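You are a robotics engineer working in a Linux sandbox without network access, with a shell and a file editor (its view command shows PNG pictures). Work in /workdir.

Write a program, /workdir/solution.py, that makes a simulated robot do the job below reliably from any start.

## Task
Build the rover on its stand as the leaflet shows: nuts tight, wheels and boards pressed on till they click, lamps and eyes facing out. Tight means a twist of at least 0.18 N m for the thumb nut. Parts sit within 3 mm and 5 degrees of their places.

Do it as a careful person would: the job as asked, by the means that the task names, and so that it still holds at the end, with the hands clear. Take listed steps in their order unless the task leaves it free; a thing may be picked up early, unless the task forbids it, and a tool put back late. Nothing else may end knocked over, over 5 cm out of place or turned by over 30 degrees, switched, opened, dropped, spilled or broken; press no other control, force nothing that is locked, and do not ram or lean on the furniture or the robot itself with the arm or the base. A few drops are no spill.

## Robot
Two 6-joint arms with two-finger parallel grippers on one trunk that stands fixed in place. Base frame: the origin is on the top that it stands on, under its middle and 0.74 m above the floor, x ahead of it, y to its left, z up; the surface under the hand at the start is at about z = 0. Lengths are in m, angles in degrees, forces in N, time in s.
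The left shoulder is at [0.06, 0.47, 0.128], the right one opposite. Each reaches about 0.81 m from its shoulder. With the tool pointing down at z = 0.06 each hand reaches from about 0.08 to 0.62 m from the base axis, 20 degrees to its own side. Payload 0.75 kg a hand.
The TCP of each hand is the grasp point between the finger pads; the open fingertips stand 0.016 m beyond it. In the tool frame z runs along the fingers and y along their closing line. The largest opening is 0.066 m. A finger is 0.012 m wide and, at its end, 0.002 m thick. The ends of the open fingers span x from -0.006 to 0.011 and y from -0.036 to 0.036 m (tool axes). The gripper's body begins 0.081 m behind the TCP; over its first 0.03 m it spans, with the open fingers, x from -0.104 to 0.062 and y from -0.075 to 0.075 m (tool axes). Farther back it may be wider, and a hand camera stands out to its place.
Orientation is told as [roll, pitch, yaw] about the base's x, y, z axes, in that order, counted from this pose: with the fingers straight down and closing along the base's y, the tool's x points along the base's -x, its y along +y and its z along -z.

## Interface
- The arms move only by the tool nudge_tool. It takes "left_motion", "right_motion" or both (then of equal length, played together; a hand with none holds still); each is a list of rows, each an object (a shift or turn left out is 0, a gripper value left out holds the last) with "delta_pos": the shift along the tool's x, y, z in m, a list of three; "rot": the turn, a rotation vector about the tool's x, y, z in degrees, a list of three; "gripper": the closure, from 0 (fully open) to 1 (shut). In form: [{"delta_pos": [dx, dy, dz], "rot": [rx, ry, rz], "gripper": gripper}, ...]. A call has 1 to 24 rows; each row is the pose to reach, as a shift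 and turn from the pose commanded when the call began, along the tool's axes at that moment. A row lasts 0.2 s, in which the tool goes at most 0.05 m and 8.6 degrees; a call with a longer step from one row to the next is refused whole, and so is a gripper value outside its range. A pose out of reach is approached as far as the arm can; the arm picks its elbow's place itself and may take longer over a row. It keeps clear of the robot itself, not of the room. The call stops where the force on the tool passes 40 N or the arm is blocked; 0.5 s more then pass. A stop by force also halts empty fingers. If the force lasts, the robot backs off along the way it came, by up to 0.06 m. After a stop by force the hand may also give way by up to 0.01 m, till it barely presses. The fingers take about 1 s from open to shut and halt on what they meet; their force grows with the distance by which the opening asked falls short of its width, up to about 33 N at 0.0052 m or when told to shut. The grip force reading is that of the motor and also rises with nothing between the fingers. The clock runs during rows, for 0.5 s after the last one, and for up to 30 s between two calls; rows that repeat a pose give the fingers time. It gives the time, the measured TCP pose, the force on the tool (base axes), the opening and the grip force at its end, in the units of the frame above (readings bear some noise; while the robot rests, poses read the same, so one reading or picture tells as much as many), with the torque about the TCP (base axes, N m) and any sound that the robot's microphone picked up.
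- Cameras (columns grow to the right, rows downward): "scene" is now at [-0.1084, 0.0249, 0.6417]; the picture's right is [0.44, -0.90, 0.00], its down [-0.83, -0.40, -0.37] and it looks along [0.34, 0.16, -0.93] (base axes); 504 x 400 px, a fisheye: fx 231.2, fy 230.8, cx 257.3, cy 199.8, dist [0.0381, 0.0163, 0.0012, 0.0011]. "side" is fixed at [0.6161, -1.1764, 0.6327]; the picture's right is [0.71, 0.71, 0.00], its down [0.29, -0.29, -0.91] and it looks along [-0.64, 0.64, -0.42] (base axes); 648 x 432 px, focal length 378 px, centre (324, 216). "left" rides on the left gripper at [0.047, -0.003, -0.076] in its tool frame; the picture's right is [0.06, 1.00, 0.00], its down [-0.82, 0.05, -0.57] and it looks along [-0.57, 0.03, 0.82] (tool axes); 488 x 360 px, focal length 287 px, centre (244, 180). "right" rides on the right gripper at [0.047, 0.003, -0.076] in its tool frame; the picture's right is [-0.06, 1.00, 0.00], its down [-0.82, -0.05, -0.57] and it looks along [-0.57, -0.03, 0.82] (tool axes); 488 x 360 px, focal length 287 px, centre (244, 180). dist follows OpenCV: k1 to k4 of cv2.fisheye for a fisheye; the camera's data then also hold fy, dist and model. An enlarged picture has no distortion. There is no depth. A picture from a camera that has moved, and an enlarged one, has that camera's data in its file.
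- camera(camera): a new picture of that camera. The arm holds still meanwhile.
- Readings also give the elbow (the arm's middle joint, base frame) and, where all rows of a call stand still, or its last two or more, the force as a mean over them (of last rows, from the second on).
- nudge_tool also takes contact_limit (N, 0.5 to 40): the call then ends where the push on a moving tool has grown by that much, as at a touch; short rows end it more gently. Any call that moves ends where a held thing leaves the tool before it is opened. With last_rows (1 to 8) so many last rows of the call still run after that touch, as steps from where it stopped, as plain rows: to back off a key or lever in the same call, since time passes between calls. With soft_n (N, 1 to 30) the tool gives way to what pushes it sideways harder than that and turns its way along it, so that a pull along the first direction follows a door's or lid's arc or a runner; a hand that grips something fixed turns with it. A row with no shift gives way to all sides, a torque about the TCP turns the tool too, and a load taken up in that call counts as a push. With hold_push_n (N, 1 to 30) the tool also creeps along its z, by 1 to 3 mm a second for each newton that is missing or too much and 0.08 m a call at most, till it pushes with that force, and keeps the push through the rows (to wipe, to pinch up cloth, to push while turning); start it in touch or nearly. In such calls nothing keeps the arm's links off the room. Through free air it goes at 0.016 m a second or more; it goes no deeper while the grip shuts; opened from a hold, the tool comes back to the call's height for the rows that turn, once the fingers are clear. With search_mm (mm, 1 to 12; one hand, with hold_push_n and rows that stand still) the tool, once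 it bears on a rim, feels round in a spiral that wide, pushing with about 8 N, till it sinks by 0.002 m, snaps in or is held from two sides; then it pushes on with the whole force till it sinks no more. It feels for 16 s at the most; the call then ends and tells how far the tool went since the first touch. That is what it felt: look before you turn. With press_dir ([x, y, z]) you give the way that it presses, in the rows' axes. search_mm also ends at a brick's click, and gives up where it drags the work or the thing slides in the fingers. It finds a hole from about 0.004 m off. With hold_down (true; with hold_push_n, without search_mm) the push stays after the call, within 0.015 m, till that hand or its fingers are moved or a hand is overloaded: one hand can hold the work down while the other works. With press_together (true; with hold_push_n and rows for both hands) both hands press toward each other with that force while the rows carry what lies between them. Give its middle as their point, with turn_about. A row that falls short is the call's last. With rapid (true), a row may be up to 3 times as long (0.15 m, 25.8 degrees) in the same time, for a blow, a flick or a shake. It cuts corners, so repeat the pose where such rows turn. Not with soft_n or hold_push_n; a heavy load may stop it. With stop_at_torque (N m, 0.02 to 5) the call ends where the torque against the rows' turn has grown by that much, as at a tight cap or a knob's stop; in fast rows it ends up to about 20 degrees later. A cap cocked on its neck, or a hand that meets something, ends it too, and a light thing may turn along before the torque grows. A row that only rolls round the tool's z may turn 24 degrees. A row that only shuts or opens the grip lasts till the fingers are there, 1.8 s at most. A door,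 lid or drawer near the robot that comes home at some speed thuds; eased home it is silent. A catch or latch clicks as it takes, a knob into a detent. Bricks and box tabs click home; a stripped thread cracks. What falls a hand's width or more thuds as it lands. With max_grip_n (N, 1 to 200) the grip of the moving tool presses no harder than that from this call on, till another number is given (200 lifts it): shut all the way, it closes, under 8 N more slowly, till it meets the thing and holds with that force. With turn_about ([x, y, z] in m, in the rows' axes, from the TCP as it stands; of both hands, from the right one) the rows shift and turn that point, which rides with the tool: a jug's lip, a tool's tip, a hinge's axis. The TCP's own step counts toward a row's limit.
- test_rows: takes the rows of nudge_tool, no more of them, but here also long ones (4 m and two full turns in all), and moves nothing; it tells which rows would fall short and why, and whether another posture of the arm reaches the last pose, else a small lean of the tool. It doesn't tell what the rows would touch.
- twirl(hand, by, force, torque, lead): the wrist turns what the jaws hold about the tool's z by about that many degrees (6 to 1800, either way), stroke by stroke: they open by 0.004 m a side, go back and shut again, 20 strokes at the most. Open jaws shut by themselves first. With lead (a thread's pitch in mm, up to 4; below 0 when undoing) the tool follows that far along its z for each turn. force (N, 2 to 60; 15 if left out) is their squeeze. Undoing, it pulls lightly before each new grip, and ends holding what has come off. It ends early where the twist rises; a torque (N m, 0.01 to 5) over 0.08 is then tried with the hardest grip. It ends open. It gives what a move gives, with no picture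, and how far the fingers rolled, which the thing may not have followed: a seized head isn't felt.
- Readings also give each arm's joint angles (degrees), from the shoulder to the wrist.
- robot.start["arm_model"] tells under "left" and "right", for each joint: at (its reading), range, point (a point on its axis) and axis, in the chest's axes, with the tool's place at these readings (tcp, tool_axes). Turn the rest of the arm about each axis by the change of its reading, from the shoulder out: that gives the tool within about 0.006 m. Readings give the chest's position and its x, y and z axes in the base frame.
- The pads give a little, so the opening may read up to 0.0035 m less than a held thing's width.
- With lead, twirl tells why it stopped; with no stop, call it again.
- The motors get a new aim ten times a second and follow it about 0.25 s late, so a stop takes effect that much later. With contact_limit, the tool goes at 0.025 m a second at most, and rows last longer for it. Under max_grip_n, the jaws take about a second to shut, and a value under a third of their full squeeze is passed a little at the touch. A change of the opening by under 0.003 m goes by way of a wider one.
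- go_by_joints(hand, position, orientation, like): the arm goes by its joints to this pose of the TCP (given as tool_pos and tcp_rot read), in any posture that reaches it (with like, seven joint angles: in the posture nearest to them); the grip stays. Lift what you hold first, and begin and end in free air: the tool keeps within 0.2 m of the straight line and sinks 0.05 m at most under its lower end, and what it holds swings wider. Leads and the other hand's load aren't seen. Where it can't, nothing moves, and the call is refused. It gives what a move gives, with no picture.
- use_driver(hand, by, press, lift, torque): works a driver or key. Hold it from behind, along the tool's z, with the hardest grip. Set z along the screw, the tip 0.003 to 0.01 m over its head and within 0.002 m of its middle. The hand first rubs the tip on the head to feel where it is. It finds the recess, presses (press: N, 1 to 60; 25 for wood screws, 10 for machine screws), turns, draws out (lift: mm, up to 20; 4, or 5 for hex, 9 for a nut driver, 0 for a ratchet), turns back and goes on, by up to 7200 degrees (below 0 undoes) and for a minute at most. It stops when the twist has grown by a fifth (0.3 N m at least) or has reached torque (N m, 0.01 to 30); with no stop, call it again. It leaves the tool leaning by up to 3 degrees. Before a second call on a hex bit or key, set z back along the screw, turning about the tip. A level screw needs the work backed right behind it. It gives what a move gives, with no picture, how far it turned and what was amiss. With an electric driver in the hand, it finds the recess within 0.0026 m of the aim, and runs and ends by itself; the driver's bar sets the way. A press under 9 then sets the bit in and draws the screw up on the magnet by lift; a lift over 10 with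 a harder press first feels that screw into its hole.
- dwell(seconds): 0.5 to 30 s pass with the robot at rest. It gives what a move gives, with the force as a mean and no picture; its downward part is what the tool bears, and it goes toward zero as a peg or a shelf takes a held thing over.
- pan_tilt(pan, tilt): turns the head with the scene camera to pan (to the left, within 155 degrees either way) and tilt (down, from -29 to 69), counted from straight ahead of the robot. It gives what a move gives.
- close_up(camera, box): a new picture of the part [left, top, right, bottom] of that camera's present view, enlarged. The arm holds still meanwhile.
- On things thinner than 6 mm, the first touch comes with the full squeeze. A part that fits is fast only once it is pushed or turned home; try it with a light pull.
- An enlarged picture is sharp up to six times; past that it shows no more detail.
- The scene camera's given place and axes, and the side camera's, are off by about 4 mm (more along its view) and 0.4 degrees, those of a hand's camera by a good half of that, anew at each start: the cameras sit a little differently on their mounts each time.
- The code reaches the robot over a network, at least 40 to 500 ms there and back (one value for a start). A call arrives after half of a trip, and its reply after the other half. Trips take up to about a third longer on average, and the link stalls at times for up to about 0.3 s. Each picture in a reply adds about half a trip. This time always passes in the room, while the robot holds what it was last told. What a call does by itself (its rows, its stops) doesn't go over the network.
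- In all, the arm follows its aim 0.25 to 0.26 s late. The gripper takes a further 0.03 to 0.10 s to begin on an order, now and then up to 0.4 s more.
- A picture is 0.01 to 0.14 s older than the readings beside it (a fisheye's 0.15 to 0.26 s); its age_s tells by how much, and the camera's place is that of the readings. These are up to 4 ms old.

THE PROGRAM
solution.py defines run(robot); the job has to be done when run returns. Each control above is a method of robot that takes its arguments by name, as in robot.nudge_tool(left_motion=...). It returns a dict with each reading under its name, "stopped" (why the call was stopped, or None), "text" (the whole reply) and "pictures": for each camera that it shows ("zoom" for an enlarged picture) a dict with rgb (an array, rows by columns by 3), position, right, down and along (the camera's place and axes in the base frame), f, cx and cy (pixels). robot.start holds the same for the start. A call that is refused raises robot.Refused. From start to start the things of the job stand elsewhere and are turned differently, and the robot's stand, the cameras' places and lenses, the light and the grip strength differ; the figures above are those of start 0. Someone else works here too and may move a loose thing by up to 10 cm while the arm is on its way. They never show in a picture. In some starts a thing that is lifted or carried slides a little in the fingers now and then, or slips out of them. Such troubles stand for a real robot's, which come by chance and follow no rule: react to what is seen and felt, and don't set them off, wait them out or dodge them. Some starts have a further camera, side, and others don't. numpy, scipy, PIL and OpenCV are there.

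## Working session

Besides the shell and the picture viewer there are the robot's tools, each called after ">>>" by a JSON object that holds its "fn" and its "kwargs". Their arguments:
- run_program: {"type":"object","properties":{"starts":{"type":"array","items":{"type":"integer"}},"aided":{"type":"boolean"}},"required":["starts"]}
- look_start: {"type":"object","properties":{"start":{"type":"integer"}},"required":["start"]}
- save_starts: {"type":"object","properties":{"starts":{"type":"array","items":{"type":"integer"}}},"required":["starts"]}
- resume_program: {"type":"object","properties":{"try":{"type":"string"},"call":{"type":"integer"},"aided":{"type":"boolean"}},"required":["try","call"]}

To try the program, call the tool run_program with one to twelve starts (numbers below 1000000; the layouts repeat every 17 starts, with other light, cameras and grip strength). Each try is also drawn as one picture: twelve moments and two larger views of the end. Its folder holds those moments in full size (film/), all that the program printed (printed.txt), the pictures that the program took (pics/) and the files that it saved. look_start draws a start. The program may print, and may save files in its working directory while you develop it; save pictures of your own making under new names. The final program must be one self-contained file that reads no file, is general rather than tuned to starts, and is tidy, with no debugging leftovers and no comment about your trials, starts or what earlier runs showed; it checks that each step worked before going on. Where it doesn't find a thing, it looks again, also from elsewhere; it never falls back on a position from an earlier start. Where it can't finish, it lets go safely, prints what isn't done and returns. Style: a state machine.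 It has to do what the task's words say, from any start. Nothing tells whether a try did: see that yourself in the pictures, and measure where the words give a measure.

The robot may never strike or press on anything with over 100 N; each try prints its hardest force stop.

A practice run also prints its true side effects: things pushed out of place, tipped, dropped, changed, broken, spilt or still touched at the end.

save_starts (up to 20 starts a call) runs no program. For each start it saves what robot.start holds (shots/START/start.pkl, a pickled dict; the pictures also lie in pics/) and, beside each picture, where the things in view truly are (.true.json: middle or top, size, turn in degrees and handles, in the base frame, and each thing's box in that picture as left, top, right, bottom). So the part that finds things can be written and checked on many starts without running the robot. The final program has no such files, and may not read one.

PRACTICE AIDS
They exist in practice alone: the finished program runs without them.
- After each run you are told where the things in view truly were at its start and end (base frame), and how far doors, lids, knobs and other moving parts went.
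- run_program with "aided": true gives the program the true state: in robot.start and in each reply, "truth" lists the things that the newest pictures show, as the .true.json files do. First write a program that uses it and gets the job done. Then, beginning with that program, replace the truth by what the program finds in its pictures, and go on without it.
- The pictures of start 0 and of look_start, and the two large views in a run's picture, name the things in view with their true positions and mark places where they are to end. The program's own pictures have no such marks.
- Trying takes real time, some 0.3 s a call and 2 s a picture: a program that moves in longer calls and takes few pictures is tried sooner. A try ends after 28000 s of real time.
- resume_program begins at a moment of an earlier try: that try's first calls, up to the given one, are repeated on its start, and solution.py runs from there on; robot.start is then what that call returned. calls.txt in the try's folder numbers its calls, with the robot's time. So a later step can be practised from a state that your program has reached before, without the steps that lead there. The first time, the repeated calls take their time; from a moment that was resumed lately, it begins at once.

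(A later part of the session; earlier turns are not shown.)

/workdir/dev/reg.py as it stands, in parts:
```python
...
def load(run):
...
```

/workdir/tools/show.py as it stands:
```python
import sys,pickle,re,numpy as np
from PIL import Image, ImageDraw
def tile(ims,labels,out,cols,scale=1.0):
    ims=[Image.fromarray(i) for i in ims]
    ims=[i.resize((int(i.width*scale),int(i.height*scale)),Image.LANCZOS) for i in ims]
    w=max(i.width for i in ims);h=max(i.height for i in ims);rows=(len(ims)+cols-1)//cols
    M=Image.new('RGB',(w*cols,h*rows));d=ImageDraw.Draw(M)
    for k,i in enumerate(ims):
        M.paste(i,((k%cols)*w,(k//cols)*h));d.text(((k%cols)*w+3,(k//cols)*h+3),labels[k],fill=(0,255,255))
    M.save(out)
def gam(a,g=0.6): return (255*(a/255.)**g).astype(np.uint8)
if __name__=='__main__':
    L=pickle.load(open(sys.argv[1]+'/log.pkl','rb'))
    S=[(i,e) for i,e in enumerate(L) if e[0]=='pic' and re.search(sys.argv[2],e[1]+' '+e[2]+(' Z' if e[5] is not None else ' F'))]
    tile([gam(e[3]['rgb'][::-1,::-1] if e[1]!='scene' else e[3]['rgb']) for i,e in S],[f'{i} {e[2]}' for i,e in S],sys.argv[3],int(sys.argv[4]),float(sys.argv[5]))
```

```bash
cd /workdir; cat dev/models.py dev/params.json dev/lib.py dev/base.py
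```

```text
# parametric models for offline measuring
from lib import *
BLACK,GREY,STEEL,WOOD=(35,32,30),(125,118,110),(130,124,118),(190,160,115)
ORANGE,YELLOW,WHITE,GREEN=(180,80,30),(190,145,20),(190,175,155),(35,85,40)
BLUE,PURPLE,TEAL,RED,ANY=(45,70,140),(90,45,115),(45,95,115),(160,35,28),(np.nan,)*3
def pm(a,c=0): return (c-a,c+a)
def rod(x,y,r,z,col,**k): return Solid(pm(r,x),pm(r,y),z,col,axis=2,**k)
def axle(x,z,r,y,col,**k): return Solid(pm(r,x),y,pm(r,z),col,axis=1,**k)
M={};P={}
def model(**d):
    def deco(f): M[f.__name__]=f;P[f.__name__]=d;return f
    return deco
@model(pz=5,bx=50,by=22,bz=30,px=42,py=13,pr=2.7,pt=37)
def stand(p): return [Solid(pm(72),pm(52),(0,p.pz),STEEL,.6),Solid(pm(p.bx),pm(p.by),(p.pz,p.bz),STEEL,.6)]+[rod(s*p.px,-s*p.py,p.pr,(p.bz,p.pt),ANY,rounding=1.5) for s in(1,-1)]
@model(x0=-68,x1=74,w=24,t=3,a0=-26.8,a1=44.6,ai0=-24.8,ai1=42.6,wy=43,wi=41.8,wz=10.3,ez=12.3,iy=18.4,jy=20,tz=18.1,pr=2.8,pt=51,hr=3.6,sx=54,hx=42,hy=13,b0=31.4,by=17.5,bz=8.2,t0=-23.2,t1=-16.1,t2=-8,t3=-.9)
def chassis(p):
    o=[Solid((p.x0,p.x1),pm(p.w),(0,p.t),BLACK,.3),Solid((p.a0,p.a1),pm(p.wy),(0,p.t),BLACK,.3)]
    for s in(1,-1):
        O,I,A=(s*p.wi,s*p.wy),pm(.05,s*p.iy),(s*p.iy,s*p.wy)
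        o+=[Solid(x,y,(p.t,z),BLACK,weight=.5) for x,y,z in(((p.ai0,p.ai1),O,p.wz),((p.ai0,p.ai1),I,p.wz),((p.a0,p.ai0),A,p.ez),((p.ai1,p.a1),A,p.ez),(pm(.05,s*p.b0),pm(p.by),p.bz))]
        o+=[Solid(x,y,(p.wz,p.tz),BLACK,weight=.5) for x,y in(((p.t0,p.t1),O),((p.t2,p.t3),O),((p.t0,p.t3),I))]
        o+=[rod(s*p.sx,0,p.pr,(p.t,p.pt),ANY,rounding=1.5),rod(s*p.hx,-s*p.hy,p.hr,(p.t-.05,p.t+.02),ANY,weight=.5)]
    return o
@model(x0=-83,x1=70,y=30,t=3,hx=54,hr=3.5,rx=20,ry=4,rz=8,sx=28.3,s0=19,s1=30,sz=7.8,f0=-82.3,f1=-69.8,fy=24.8,fz=9)
def deck(p):
    o=[Solid((p.x0,p.x1),pm(p.y),(0,p.t),ORANGE,.3),Solid(pm(p.rx),pm(p.ry),(p.t,p.rz),ORANGE,.8,.3)]
    o+=[Solid(pm(.05,x),pm(p.fy),(p.t,p.fz),ORANGE,weight=.4) for x in(p.f0,p.f1)]
    for s in(1,-1):
        o+=[Solid(x,y,(p.t,z),ORANGE,weight=.4) for x,y,z in((pm(p.sx),pm(.05,s*p.s0),p.sz),(pm(p.sx),pm(.05,s*p.s1),p.sz),(pm(.05,p.sx),(s*p.s0,s*p.s1),p.sz),(pm(.05,-p.sx),(s*p.s0,s*p.s1),p.sz),((p.f0,p.f1),pm(.05,s*p.fy),p.fz))]
        o+=[rod(s*p.hx,0,p.hr,(p.t-.05,p.t+.02),ANY,weight=.5)]
    return o
@model(x=29,y=17,z=30)
def battery(p): return [Solid(pm(p.x),pm(p.y),(0,p.z),TEAL,2)]
@model(r=8,z=34,h=3.6)
def spacer(p): return [rod(0,0,p.r,(0,p.z),WHITE),rod(0,0,p.h,(p.z-.05,p.z+.02),ANY,weight=.5)]
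@model(r=12.7,z=14,h=3.2)
def nut(p): return [rod(0,0,p.r,(0,p.z),BLACK),rod(0,0,p.h,(p.z-.05,p.z+.02),ANY,weight=.5)]
@model(x0=-32,x1=5,y=9.3,z=22.4,sx=-21,sz=11.2,sr=2.7,sy=21,c1=12,cy=9,cz=10.7,m1=27,my=8,mz=10,e1=32,ey=7.5,ez=9.5)
def motor(p,s=1): return [Solid((p.x0,p.x1),pm(p.y),(0,p.z),YELLOW,1.5),axle(p.sx,p.sz,p.sr,(s*p.y,s*p.sy),WHITE,rounding=.8),Solid((p.x1,p.c1),pm(p.cy),pm(p.cz,p.sz),WHITE,1.5,.5),Solid((p.c1,p.m1),pm(p.my),pm(p.mz,p.sz),ANY,4,0),Solid((p.m1,p.e1),pm(p.ey),pm(p.ez,p.sz),BLACK,2,.5)]
@model(r=30,t=4,hr=5,hy=13,cr=7,cy=-5)
def wheel(p): return [axle(0,0,p.r,pm(p.t),BLACK,rounding=1),axle(0,0,p.hr,(p.t,p.hy),BLACK),axle(0,0,2.8,(p.hy-.05,p.hy+.02),ANY,weight=.5),axle(0,0,p.cr,(p.cy,-p.t),YELLOW)]
@model(x=30,y=15,z=11,hx=20,h0=-10,h1=-6,hz=15.5,v0=-1,v1=10,vp=4,vw=.5)
def computer(p): return [Solid(pm(p.x),pm(p.y),(0,p.z),WHITE,1.2),Solid(pm(p.hx),(p.h0,p.h1),(p.z,p.hz),BLACK,1)]+[Solid(pm(p.vw,(i-4.5)*p.vp),(p.v0,p.v1),(p.z-.05,p.z+.02),BLACK,weight=.3) for i in range(10)]
@model(x=28,y=14,z0=7,z=8.6,rx=27,ry=13.5,a=8.5,b=-3,fx=-17,fw=1.5,fy=7,bx=17,bw=2,by=5,hz=13,cx=0,cy=3,cw=3.5,dx=0,dy=-8,dw=2.5,dv=2)
def board(p): return [Solid(pm(p.x),pm(p.y),(p.z0,p.z),GREEN,.3),Solid(pm(p.rx),(p.a,p.ry),(0,p.z0),BLACK),Solid(pm(p.rx),(-p.ry,p.b),(0,p.z0),BLACK),Solid(pm(p.fw,p.fx),pm(p.fy),(p.z,p.hz),BLACK,1),Solid(pm(p.bw,p.bx),pm(p.by),(p.z,p.hz),BLACK,1),Solid(pm(p.cw,p.cx),pm(p.cw,p.cy),(p.z,p.z+1),BLACK,weight=.5),Solid(pm(p.dw,p.dx),pm(p.dv,p.dy),(p.z,p.z+1),BLACK,weight=.5)]
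@model(x=7.5,y=10.5,z0=8,z=9.6,bx=7.3,by=10.3,c=3)
def blue(p): return [Solid(pm(p.x),pm(p.y),(p.z0,p.z),BLUE,.3),Solid(pm(p.bx),pm(p.by),(0,p.z0),BLACK),Solid(pm(p.c),pm(p.c),(p.z,p.z+1),BLACK,weight=.5)]
@model(x=7.5,y=10.5,z0=8,z=9.6,bx=7.3,by=10.3,cx=4.5,cy=5.5,cz=11)
def purple(p): return [Solid(pm(p.x),pm(p.y),(p.z0,p.z),PURPLE,.3),Solid(pm(p.bx),pm(p.by),(0,p.z0),BLACK),Solid(pm(p.cx),pm(p.cy),(p.z,p.cz),ANY,.3)]
@model(x=3,y=26,z=17,sy=23.5,s0=8,s1=15,lp=12,lw=2.5,lz=11.5)
def bar(p): return [Solid(pm(p.x),pm(p.y),(0,p.z),WHITE,1),Solid((-p.x-.05,-p.x+.5),pm(p.sy),(p.s0,p.s1),BLACK)]+[Solid((-p.x-.6,-p.x),pm(p.lw,(i-1.5)*p.lp),pm(p.lw,p.lz),WHITE,weight=.5) for i in range(4)]
@model(x=3.7,y=22,z=27,ey=12,ez=17,er=7.5,ex=-11)
def finder(p): return [Solid(pm(p.x),pm(p.y),(0,p.z),RED,1)]+[Solid((p.ex,-p.x),pm(p.er,s*p.ey),pm(p.er,p.ez),ANY,axis=0,weight=.5) for s in(1,-1)]
@model(x=22,y=6,z=7)
def wholder(p): return [Solid(pm(p.x),pm(p.y),(0,p.z),GREY)]
@model(x=5,y=28,z=5)
def bholder(p): return [Solid(pm(p.x),pm(p.y),(0,p.z),GREY)]
@model(x=6,y=24,z=5)
def fholder(p): return [Solid(pm(p.x),pm(p.y),(0,p.z),GREY)]
@model(x0=-153,x1=143,y0=-172,y1=38,z=9)
def trayr(p): return tray(p)
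@model(x0=-205,x1=96,y0=-154,y1=66,z=9)
def trayl(p): return tray(p)
def tray(p): return [Solid((p.x0,p.x1),(p.y0,p.y1),(0,4),GREY,weight=0)]+[Solid((p.x0+10,p.x1-10),(y,y+s*3),(0,p.z),GREY,1,.3) for y,s in((p.y0,1),(p.y1,-1))]+[Solid((x,x+s*3),(p.y0+10,p.y1-10),(0,p.z),GREY,1,.3) for x,s in((p.x0,1),(p.x1,-1))]
from types import SimpleNamespace as NS
import json,os
if os.path.exists('/workdir/dev/params.json'):
    for k,v in json.load(open('/workdir/dev/params.json')).items():
        if k in P: P[k].update({a:b for a,b in v.items() if a in P[k]})
def solids(kind,d=None,*a): return M[kind](NS(**(d or P[kind])),*a)
def mk(name,kind,parent,T,*a):
    b=Body(name,parent,T);b.kind=kind;b.args=a;reshape(b);return b
def reshape(b): b.shape=Shape(*solids(b.kind,None,*b.args),spacing=6 if 'tray' in b.kind else 1.5)
def finger(s): return Shape(Hull([(x,s*y,z) for z,xs,ys in((16.5,(-6.5,6.5),(-.5,3)),(-70,(-25,25),(-.5,30))) for x in xs for y in ys],BLACK))
def world(truth):
    def T(n): 
        t=[t for t in truth if t['name']==n][0];return shift(t['centre'][0]*1e3,t['centre'][1]*1e3,0)@turn(z=t['yaw']+90)
    tab=Body('table',None,None,Shape(Solid((-100,600),(-600,600),(-20,0),WOOD,weight=0)))
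    L=mk('trayl','trayl',None,T('rover chassis'));R=mk('trayr','trayr',None,T('computer module'))
    B=[tab,L,R,mk('stand','stand',None,T('build stand')),mk('chassis','chassis',L,shift(-2.7,0,22)),mk('deck','deck',L,shift(5.2,-103,13.3)),mk('battery','battery',L,shift(-143,17,4))]
    for i,y in enumerate((-61,-113)): B+=[mk(f'nut{i}','nut',L,shift(-119,y,4)),mk(f'spacer{i}','spacer',L,shift(-167,y,4))]
    B+=[mk('computer','computer',R,shift(0,0,4)),mk('board','board',R,shift(0,-67,4)),mk('blue','blue',R,shift(-70,4,4)),mk('purple','purple',R,shift(-70,-52,4)),
        mk('motorR','motor',R,shift(88,-3.5,4),-1),mk('motorL','motor',R,shift(88,-77.5,4),1),mk('wheelR','wheel',R,shift(87.3,-145.4,34)),mk('wheelL','wheel',R,shift(-2.6,-136.4,34)@turn(z=180)),
        mk('bar0','bar',R,shift(-118,-24,4)),mk('bar1','bar',R,shift(-118,-114,4)),mk('finder','finder',R,shift(-66.7,-124,4))]
    D={b.name:b for b in B}
    for n in('wheelR','wheelL','bar0','bar1','finder'): B.append(mk(n+'H',n[0]+'holder',R,shift(*D[n].local[:2,3],4)))
    return {b.name:b for b in B}
{"stand": {"pz": 7.485740339198682, "bx": 51.85610010270641, "by": 23.805241374517742, "bz": 29.74873706858156, "px": 41.9999951432673, "py": 12.96929472476072, "pr": 3.0122882560008537, "pt": 38.47757821758072}, "chassis": {"x0": -67.90305609107243, "x1": 74.01585139250949, "w": 24.117176559249604, "t": 3.0000723813757095, "a0": -26.752060185314168, "a1": 44.37238164529417, "ai0": -24.630054087347386, "ai1": 42.23813485648366, "wy": 42.94681583865473, "wi": 42.89855740885722, "wz": 10.259444588047112, "ez": 12.26761169876256, "iy": 18.21665218906345, "jy": 20.0, "tz": 18.20028613501913, "pr": 2.8360598723298045, "pt": 50.913202306834236, "hr": 3.639533663925947, "sx": 53.99998899425013, "hx": 41.999997564535, "hy":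 13.000734736026317, "b0": 31.392313059876884, "by": 16.889639710836015, "bz": 8.042521218607762, "t0": -23.07469031464748, "t1": -16.07893149192285, "t2": -7.944930328807489, "t3": -0.7180584831998198}, "deck": {"x0": -82.8516328240836, "x1": 69.92487639734267, "y": 29.86750779705384, "t": 3.000021263531237, "hx": 53.99998948744156, "hr": 3.4953377697099155, "rx": 20.167743856882403, "ry": 2.6684236805226567, "rz": 8.949990940505975, "sx": 28.245346054799075, "s0": 18.927916649809383, "s1": 29.91631124545092, "sz": 7.579352445638722, "f0": -82.59804571645753, "f1": -69.0971073447915, "fy": 24.623983909764853, "fz": 9.70530031401554}, "battery": {"x": 28.597124390348043, "y": 16.751130021988914, "z": 29.71024851281191}, "spacer": {"r": 7.929519644456176, "z": 33.77520873487433, "h": 3.3323294336393183}, "nut": {"r": 12.975983371765162, "z": 13.278114155768904, "h": 3.184180408452293}, "motor": {"x0": -31.841096713901827, "x1": 5.040306705805779, "y": 9.118264038698339, "z": 21.890039216562396, "sx": -21.000000017416184, "sz": 11.22003246754394, "sr": 2.5642503607570215, "sy": 21.11284811670521, "c1": 11.75259590825957, "cy": 8.230593403713812, "cz": 10.862806330496479, "m1": 27.07750052930494, "my": 8.0, "mz": 10.0, "e1": 31.628934126793883, "ey": 6.891287543442194, "ez": 9.240852402791011}, "wheel": {"r": 29.750509951947365, "t": 4.632562018673185, "hr": 5.5927878646520846, "hy": 13.200016563478263, "cr": 7.016732430065168, "cy": -4.811303826591423}, "computer": {"x": 29.784027295040513, "y": 14.735096251673655, "z": 11.041973567782092, "hx": 20.028654605899902, "h0": -11.194044479604777, "h1": -6.8618280532543645, "hz": 15.260139346257102, "v0": 0.015299609750337197, "v1": 10.914470859242453, "vp": 4.000183857267372, "vw": 0.6175531438541405}, "board": {"x": 29.96528777441668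, "y": 14.979989407564837, "z0": 7.839662115540331, "z": 9.790253915890156, "rx": 28.847350479777017, "ry": 14.793642031112928, "a": 9.352518003950117, "b": -3.9270746528694778, "fx": -18.087935701206472, "fw": 1.6495784658845278, "fy": 7.01589253607305, "bx": 17.89589311780284, "bw": 2.4316606778013004, "by": 5.018500390267331, "hz": 14.70983020429625, "cx": 0.3980254589206822, "cy": 3.9520775578048157, "cw": 3.5397537516968978, "dx": -0.0031735549915358095, "dy": -8.037366222096903, "dw": 3.016187918077989, "dv": 1.9121523758268928}, "blue": {"x": 7.970552663541736, "y": 10.897924611310717, "z0": 8.999999754119909, "z": 10.992402370383296, "bx": 7.830356399463439, "by": 10.83664870693042, "c": 2.908258271420255}, "purple": {"x": 8.062973048763975, "y": 10.951777298927302, "z0": 8.999994323358967, "z": 10.858218970593677, "bx": 7.826068832482971, "by": 10.859560195824637, "cx": 4.700507228076601, "cy": 5.805044449703506, "cz": 13.25936129053004}, "bar": {"x": 2.948460804774391, "y": 25.741555620310923, "z": 16.97882999490413, "sy": 23.912925774317788, "s0": 6.870150171421919, "s1": 15.062543412474042, "lp": 11.996301513232845, "lw": 2.4449583515285274, "lz": 10.863664088895394}, "finder": {"x": 3.9330130872344893, "y": 21.84043141772169, "z": 26.824088939544197, "ey": 11.961319446913695, "ez": 17.677813371604188, "er": 7.4198592820849045, "ex": -10.926181901974596}, "wholder": {"x": 22.0000019291606, "y": 7.039093496407994, "z": 7.959653765048188}, "bholder": {"x": 4.219031966329513, "y": 27.552965617523604, "z": 4.78656663262755}, "fholder": {"x": 5.568585590401956, "y": 23.227727542711712, "z": 6.1142266712345075}, "trayr": {"x0": -152.48362858036504, "x1": 142.19803999611528, "y0": -165.21705800063447, "y1": 40.395945224461336, "z": 12.0581770061639}, "trayl": {"x0":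 -198.143234904076, "x1": 96.23400377356761, "y0": -157.32107062659105, "y1": 67.08233956970082, "z": 12.147323641441826}}import os
os.environ.setdefault('OPENBLAS_NUM_THREADS','1')
PIXEL_MIDDLE=0.5
for _f in ('a_geometry','b_shapes','d_vision'):
    exec(compile(open(f'/workdir/src/{_f}.py').read(),f'/workdir/src/{_f}.py','exec'))
import pickle,sys
sys.path.insert(0,'/workdir/tools')
from show import tile,gam
np.set_printoptions(precision=2,suppress=True,linewidth=200)
def camT(p): return rigid(np.array([p['right'],p['down'],p['along']]).T,np.array(p['position'])*1e3)
def toolT(r,h):
    T=shift(*np.array(r[h+'_tool_pos'])*1e3);T[:3,:3]=Rotation.from_euler('xyz',r[h+'_tcp_rot'],degrees=True).as_matrix()@np.diag([-1.,1,-1]);return T
def overlay(e,k=2,flip=False):
    im=cv2.resize(gam(e.view.rgb),None,fx=k,fy=k,interpolation=cv2.INTER_CUBIC)
    px=e.view.project(e.world())[0];bel=e.misses(2.)[1] if hasattr(e,'found') else np.ones(len(e))
    for p,b,c in zip(px,bel,e.clear):
        cv2.circle(im,tuple((((p+.5)*k-.5)*16).astype(int).tolist()),int(10+6*k),((0,255,0) if c else (0,200,255)) if b>.35 else (255,0,255),-1,cv2.LINE_AA,4)
    return np.ascontiguousarray(im[::-1,::-1]) if flip else im
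import numpy as np, time, os, sys, pickle
from scipy.spatial.transform import Rotation as Rot
R0=np.diag([-1.,1,-1])
def pose(p,rpy):
    T=np.eye(4);T[:3,:3]=Rot.from_euler('xyz',rpy,degrees=True).as_matrix()@R0;T[:3,3]=p;return T
def rpy(T): return Rot.from_matrix(T[:3,:3]@R0).as_euler('xyz',degrees=True)
inv=np.linalg.inv
def campose(p):
    T=np.eye(4);R=np.array([p['right'],p['down'],p['along']]).T
    u,_,vt=np.linalg.svd(R);T[:3,:3]=u@vt;T[:3,3]=p['position'];return T
class Kin:
    def __init__(s,m,chest):
        idx=[0,1,3,4,5,6]
        s.at=np.radians(np.array(m['at'])[idx]);s.pt=np.array(m['point'])[idx]+chest
        s.ax=np.array(m['axis'])[idx];s.ax/=np.linalg.norm(s.ax,axis=1)[:,None]
        s.T0=np.eye(4);u,_,vt=np.linalg.svd(np.array(m['tool_axes']).T);s.T0[:3,:3]=u@vt;s.T0[:3,3]=np.array(m['tcp'])+chest
    def fk(s,q,jac=False):
        M=np.eye(4);A=[];P=[]
        for j in range(6):
            A.append(M[:3,:3]@s.ax[j]);P.append(M[:3,:3]@s.pt[j]+M[:3,3])
            E=np.eye(4);E[:3,:3]=Rot.from_rotvec(s.ax[j]*(q[j]-s.at[j])).as_matrix();E[:3,3]=s.pt[j]-E[:3,:3]@s.pt[j]
            M=M@E
        T=M@s.T0
        if not jac: return T
        A=np.array(A);P=np.array(P)
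        return T,np.vstack([np.cross(A,T[:3,3]-P).T,A.T])
    def ik(s,T,q):
        q=np.array(q,float)
        for _ in range(30):
            F,J=s.fk(q,True)
            e=np.r_[T[:3,3]-F[:3,3],Rot.from_matrix(T[:3,:3]@F[:3,:3].T).as_rotvec()]
            if np.abs(e).max()<1e-7:break
            d=np.linalg.solve(J.T@J+1e-8*np.eye(6),J.T@e);q+=d*min(1,0.4/np.abs(d).max())
        return q
class Bot:
    def __init__(s,robot):
        s.robot=robot;st=robot.start;s.last=st;s.log=[]
        s.cmd={h:pose(st[h+'_tool_pos'],st[h+'_tcp_rot']) for h in('left','right')}
        s.mount={h:inv(s.cmd[h])@campose(st['pictures'][h]) for h in s.cmd}
        s.kin={h:Kin(st['arm_model'][h],np.array(st['chest position'])) for h in s.cmd}
        s.log.append(('start',st))
    def q(s,h): return np.radians(np.array(s.last[h+'_joint angles'])[[0,1,3,4,5,6]])
    def read(s,h): return pose(s.last[h+'_tool_pos'],s.last[h+'_tcp_rot'])
    def go(s,h,T,n=None,grip=None,extra=0,**kw):
        while True:
            D=inv(s.cmd[h])@T
            rv=Rot.from_matrix(D[:3,:3]).as_rotvec(degrees=True)
            m=int(max(np.linalg.norm(D[:3,3])/0.045,np.linalg.norm(rv)/8.4))+1
            m=max(m,n or 1);k=min(m,24)
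            rows=[{'delta_pos':list(D[:3,3]*(i+1)/m),'rot':list(rv*(i+1)/m)} for i in range(k)]
            rows+=[dict(rows[-1]) for _ in range(min(extra,24-k))]
            if grip is not None: rows[0]['gripper']=grip
            r=s.robot.nudge_tool(**{h+'_motion':rows},**kw);s.last=r
            E=np.eye(4);E[:3,3]=D[:3,3]*k/m;E[:3,:3]=Rot.from_rotvec(rv*k/m,degrees=True).as_matrix()
            s.cmd[h]=s.cmd[h]@E
            s.log.append(('move',h,s.cmd[h].copy(),r))
            if r['stopped']: print('STOP',r['stopped'])
            if k==m or r['stopped']: return r
    def pic(s,c,box=None,tag=''):
        r=s.robot.camera(camera=c) if box is None else s.robot.close_up(camera=c,box=[int(b) for b in box])
        p=list(r['pictures'].values())[0];s.log.append(('pic',c,tag,p,s.last,box));return p
    def zoom(s,c,P,k,tag=''):
        X=inv(s.read(c)@s.mount[c])@np.r_[P,1];u=244+287*X[0]/X[2];v=180+287*X[1]/X[2]
        w=244/k;hh=180/k;u=np.clip(u,w,488-w);v=np.clip(v,hh,360-hh)
        return s.pic(c,[u-w,v-hh,u+w,v+hh],tag)
    def lookpose(s,h,P,az,el,dist):
        T=pose([0,0,0],[0,el-55,az]);C=T@s.mount[h]
        T[:3,3]=np.array(P)-dist*C[:3,2]-C[:3,3];return T
    def save(s): pickle.dump(s.log,open('log.pkl','wb'))
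def fish(p,P):
    X=inv(campose(p))@np.r_[P,1];r=np.hypot(X[0],X[1]);th=np.arctan2(r,X[2]);k=p['dist']
    td=th*(1+k[0]*th**2+k[1]*th**4+k[2]*th**6+k[3]*th**8)
    return np.array([p['cx']+p['f']*td*X[0]/r,p['cy']+p['fy']*td*X[1]/r])
```

```bash
cd /workdir; cat dev/kin.py dev/reg.py tools/show.py; ls start0/pics shots/1 shots/1/pics runs; python3 -c "
import pickle
s=pickle.load(open('shots/0/start.pkl','rb'))
print(s['arm_model']); print(s['text'][:3000]); print({k:{a:b for a,b in v.items() if a!='rgb'} for k,v in s['pictures'].items()})"
```

```text
from ba import *
from scipy.optimize import least_squares
from base import Kin
def frames(K,q):
    T,J=K.fk(q,True);T=T.copy();T[:3,3]*=1e3;J=J.copy();J[:3]*=1e3*np.pi/180;return T,J
def torques(K,q):
    M=np.eye(4);A=[];Pp=[]
    for j in range(6):
        A.append(M[:3,:3]@K.ax[j]);Pp.append(carry(M,K.pt[j]));M=M@shift(*K.pt[j])@turn(*K.ax[j]*np.degrees(q[j]-K.at[j]))@shift(*-K.pt[j])
    T=M@K.T0;ms=[(1,.8,(Pp[1]*.3+Pp[2]*.7)),(2,.32,(Pp[2]+Pp[3])/2),(3,.41,(Pp[3]+Pp[4])/2),(4,.12,(Pp[4]+Pp[5])/2),(5,.65,carry(T,[.01,0,-.09]))]
    return np.array([sum(np.cross(c-Pp[j],[0,0,-9.81*m])@A[j] for k,m,c in ms if k>=j) for j in range(6)])
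if __name__=='__main__':
  sets=pickle.load(open('/workdir/tmp/sets.pkl','rb'))
  for run,(W,stops,_) in zip(('004_start10','004_start5'),sets):
    W2,all_,st=load(run)
    for h in('left','right'):
        K=Kin(st['arm_model'][h],np.array(st['chest position']));S=[s for s in stops if s.c==h][:8]
        Q=[np.radians(np.array(s.read[h+'_joint angles'])[[0,1,3,4,5,6]]) for s in S];G=[torques(K,q) for q in Q]
        def res(x):
            r=[untwist(inv(s.T0@inv(frames(K,q)[0])@frames(K,q+np.radians(x[:6]+x[6:12]*g))[0]@twist(x[12:]))@s.hand.local)*[1,1,1,5,5,5] for s,q,g in zip(S,Q,G)]
            return np.r_[np.concatenate(r),x[:6]/3,x[6:12]/[1,.5,.5,3,3,3],x[12:]/[2,2,3,.3,.3,.3]]
        o=least_squares(res,np.zeros(18));print(run,h,'off',o.x[:6],'sag',o.x[6:12],'mount',o.x[12:],'rms',o.fun[:-18].reshape(-1,6).std(0)/[1,1,1,5,5,5])
  B=[b for b in W.values() if b.name!='table'];C=twist([3,-1,4,-1,-3,-3.5]);E=[]
  for s in [s for s in all_ if s.tag=='fric']:
    s.hand.local=s.T0@C;f=Fit(s.views,B,list(W.values())+s.occ,{s.hand:[5,5,5,2,2,2]},(12,6,4,3),slide=10);C=inv(s.T0)@s.hand.local;E.append(untwist(C))
  print(np.array(E).T,f.doubt(s.hand))
# register every picture of a log: one hand pose per stop
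from models import *
import time
def load(run):
    L=pickle.load(open(f'/workdir/runs/{run}/log.pkl','rb'));st=L[0][1];W=world(st['truth'])
    mount={h:inv(toolT(st,h))@camT(st['pictures'][h]) for h in('left','right')}
    stops=[];cur=None
    for i,e in enumerate(L):
        if e[0]=='move': cur=None
        if e[0]!='pic' or 'dist' in e[3]: continue
        c,p=e[1],e[3]
        if cur is None or cur.c!=c:
            cur=NS(c=c,views=[],tag=e[2],read=e[4],occ=[],i=i);stops.append(cur)
            if c=='scene': cur.hand=cur.cam=Body('scene',None,camT(p))
            else:
                cur.hand=Body('hand',None,camT(p)@inv(mount[c]));cur.cam=Body('cam',cur.hand,mount[c])
                cur.occ=[Body('f',cur.hand,shift(y=s*(e[4][c+'_gripper_width']*500-2.5),z=2),finger(s)) for s in(1,-1)]
            cur.T0=cur.hand.local
        v=View(p['rgb'],p['f'],p['cx'],p['cy'],cur.cam);v.tag=f'{i} {e[2]}';cur.views.append(v)
    return W,stops,st
if __name__=='__main__':
    W,stops,st=load(sys.argv[1]);B=[b for b in W.values() if b.name!='table'];ims=[];lab=[]
    for s in stops[:21]:
        t=time.time();sc=list(W.values())+s.occ
        if s.c=='scene': f=Fit(s.views,B,sc,{s.hand:[4,4,6,.4,.4,.4]},(12,6,4),slide=25)
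        else: f=Fit(s.views[:1],B,sc,{s.hand:[8,8,8,4,4,4]},(16,10,6,4),slide=36)
        print(s.c,s.tag,untwist(inv(s.T0)@s.hand.local),np.array(f.match()),'%.2f s'%(time.time()-t))
        ims.append(overlay(f.edges[0],1));lab.append(s.tag)
    tile(ims[1::2],lab[1::2],'/workdir/tmp/a.png',4)
import sys,pickle,re,numpy as np
from PIL import Image, ImageDraw
def tile(ims,labels,out,cols,scale=1.0):
    ims=[Image.fromarray(i) for i in ims]
    ims=[i.resize((int(i.width*scale),int(i.height*scale)),Image.LANCZOS) for i in ims]
    w=max(i.width for i in ims);h=max(i.height for i in ims);rows=(len(ims)+cols-1)//cols
    M=Image.new('RGB',(w*cols,h*rows));d=ImageDraw.Draw(M)
    for k,i in enumerate(ims):
        M.paste(i,((k%cols)*w,(k//cols)*h));d.text(((k%cols)*w+3,(k//cols)*h+3),labels[k],fill=(0,255,255))
    M.save(out)
def gam(a,g=0.6): return (255*(a/255.)**g).astype(np.uint8)
if __name__=='__main__':
    L=pickle.load(open(sys.argv[1]+'/log.pkl','rb'))
    S=[(i,e) for i,e in enumerate(L) if e[0]=='pic' and re.search(sys.argv[2],e[1]+' '+e[2]+(' Z' if e[5] is not None else ' F'))]
    tile([gam(e[3]['rgb'][::-1,::-1] if e[1]!='scene' else e[3]['rgb']) for i,e in S],[f'{i} {e[2]}' for i,e in S],sys.argv[3],int(sys.argv[4]),float(sys.argv[5]))
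runs:
002_start0
003_start0
004_start10
004_start5
005_start1
005_start2
006_start1
006_start2
007_start5

shots/1:
pics
start.pkl

shots/1/pics:
000_left.json
000_left.png
000_left.true.json
000_right.json
000_right.png
000_right.true.json
000_scene.json
000_scene.png
000_scene.true.json
000_side.json
000_side.png
000_side.true.json

start0/pics:
000_left.json
000_left.png
000_right.json
000_right.png
000_scene.json
000_scene.png
000_side.json
000_side.png
{'left': {'at': [0.17, -3.77, 0.0, 99.16, -0.14, 85.47, 0.11], 'range': [[-175.0, 175.0], [-104.0, 70.0], [0.0, 0.0], [2.0, 178.0], [-175.0, 175.0], [-105.0, 126.0], [-175.0, 175.0]], 'point': [[0.06, 0.47, -0.048], [0.06, 0.47, 0.0], [0.06, 0.47, 0.0], [0.0997, 0.4699, 0.3033], [0.2988, 0.4693, 0.2845], [0.3983, 0.469, 0.2752], [0.3968, 0.4692, 0.1704]], 'axis': [[0.0, 0.0, -1.0], [0.003, 1.0, 0.0], [0.0, 0.0, 0.0], [0.003, 1.0, 0.0], [-0.9956, 0.003, 0.0938], [0.0033, 1.0, 0.0025], [0.0149, -0.0025, 0.9999]], 'slides': [False, False, False, False, False, False, False], 'tcp': [0.3954, 0.4695, 0.0754], 'tool_axes': [[-0.9999, 0.0005, 0.0141], [0.0006, 1.0, 0.0025], [-0.0141, 0.0025, -0.9999]]}, 'right': {'at': [6.94, -17.1, 0.0, 88.38, 0.11, 109.4, 6.85], 'range': [[-175.0, 175.0], [-104.0, 70.0], [0.0, 0.0], [2.0, 178.0], [-175.0, 175.0], [-105.0, 126.0], [-175.0, 175.0]], 'point': [[0.06, -0.47, -0.048], [0.06, -0.47, 0.0], [0.06, -0.47, 0.0], [0.0289, -0.4738, 0.3043], [0.2169, -0.4509, 0.3685], [0.311, -0.4394, 0.4006], [0.3097, -0.4394, 0.2958]], 'axis': [[0.0, 0.0, 1.0], [-0.1209, 0.9927, 0.0], [0.0, 0.0, 0.0], [-0.1209, 0.9927, 0.0], [0.9401, 0.1145, 0.321], [-0.1215, 0.9926, 0.0018], [-0.0119, 0.0004, -0.9999]], 'slides': [False, False, False, False, False, False, False], 'tcp': [0.3087, -0.4394, 0.2009], 'tool_axes':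 [[-0.9999, -0.0015, 0.0111], [-0.0015, 1.0, 0.0004], [-0.0111, 0.0004, -0.9999]]}}
clock: 0.0
left_tool_pos: [0.3954, 0.4696, 0.2034]
left_tcp_rot: [0.1, 0.8, 0.0]
left_ft_force: [-0.3, -0.3, 0.9]
left_wrist_torque: [-0.01, -0.04, -0.05]
left_gripper_width: 0.066
left_finger_force: 0.1
left_joint angles: [0.2, -3.8, 0.0, 99.2, -0.1, 85.5, 0.1]
left_elbow: [0.1015, 0.4694, 0.43]
right_tool_pos: [0.3089, -0.4391, 0.3289]
right_tcp_rot: [0.0, 0.6, 0.1]
right_ft_force: [-0.1, -0.5, -0.1]
right_wrist_torque: [0.0, 0.01, -0.01]
right_gripper_width: 0.066
right_finger_force: 0.0
right_joint angles: [6.9, -17.1, 0.0, 88.4, 0.1, 109.4, 6.8]
right_elbow: [0.0284, -0.4716, 0.4317]
chest position: [0.0001, 0.0, 0.1279]
chest axes: [[1.0, 0.0004, 0.0], [-0.0004, 1.0, 0.0], [0.0, 0.0, 1.0]]
head pan, tilt: [25.8, 68.0]
{'scene': {'position': array([-0.1084,  0.0249,  0.6417]), 'right': array([ 0.4358, -0.9   ,  0.    ]), 'down': array([-0.8347, -0.4042, -0.3741]), 'along': array([ 0.3367,  0.1631, -0.9274]), 'f': 231.2, 'cx': 257.3, 'cy': 199.8, 'fy': 230.8, 'dist': array([0.0381, 0.0163, 0.0012, 0.0011]), 'model': 'fisheye', 'age_s': 0.251}, 'right': {'position': array([ 0.2624, -0.4366,  0.4058]), 'right': array([ 5.840e-02,  9.983e-01, -9.000e-04]), 'down': array([ 0.8228, -0.0476,  0.5663]), 'along': array([ 0.5653, -0.0338, -0.8242]), 'f': 287.1, 'cx': 244.0, 'cy': 180.0, 'age_s': 0.047}, 'left': {'position': array([0.3492, 0.4661, 0.2785]), 'right': array([-0.059 ,  0.9982,  0.0026]), 'down': array([0.8245, 0.0473, 0.5638]), 'along': array([ 0.5627,  0.0354, -0.8259]), 'f': 287.1, 'cx': 244.0, 'cy': 180.0, 'age_s': 0.042}, 'side': {'position': array([ 0.6161, -1.1764,  0.6327]), 'right': array([0.7086, 0.7056, 0.    ]), 'down': array([ 0.293 , -0.2943, -0.9097]), 'along': array([-0.6419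,  0.6446, -0.4153]), 'f': 377.7, 'cx': 324.0, 'cy': 216.0, 'age_s': 0.025}}
```

View /workdir/start0/pics/000_scene.png

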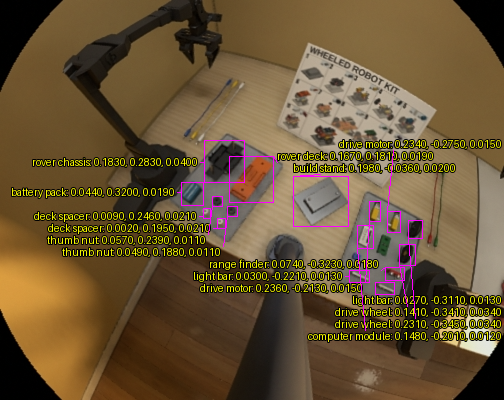

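View /workdir/start0/pics/000_side.png

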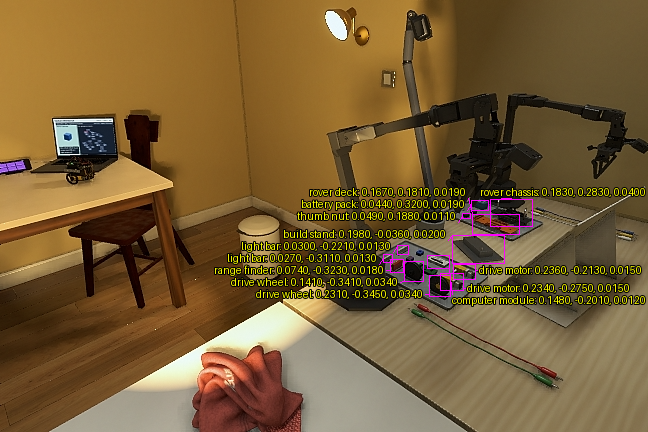

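```bash
cd /workdir; python3 tools/show.py runs/007_start5 'grip' tmp/a.png 3 1.0; python3 tools/show.py runs/007_start5 'obs.*Z|touch' tmp/b.png 3 1.0
```

```text
(no output)
```

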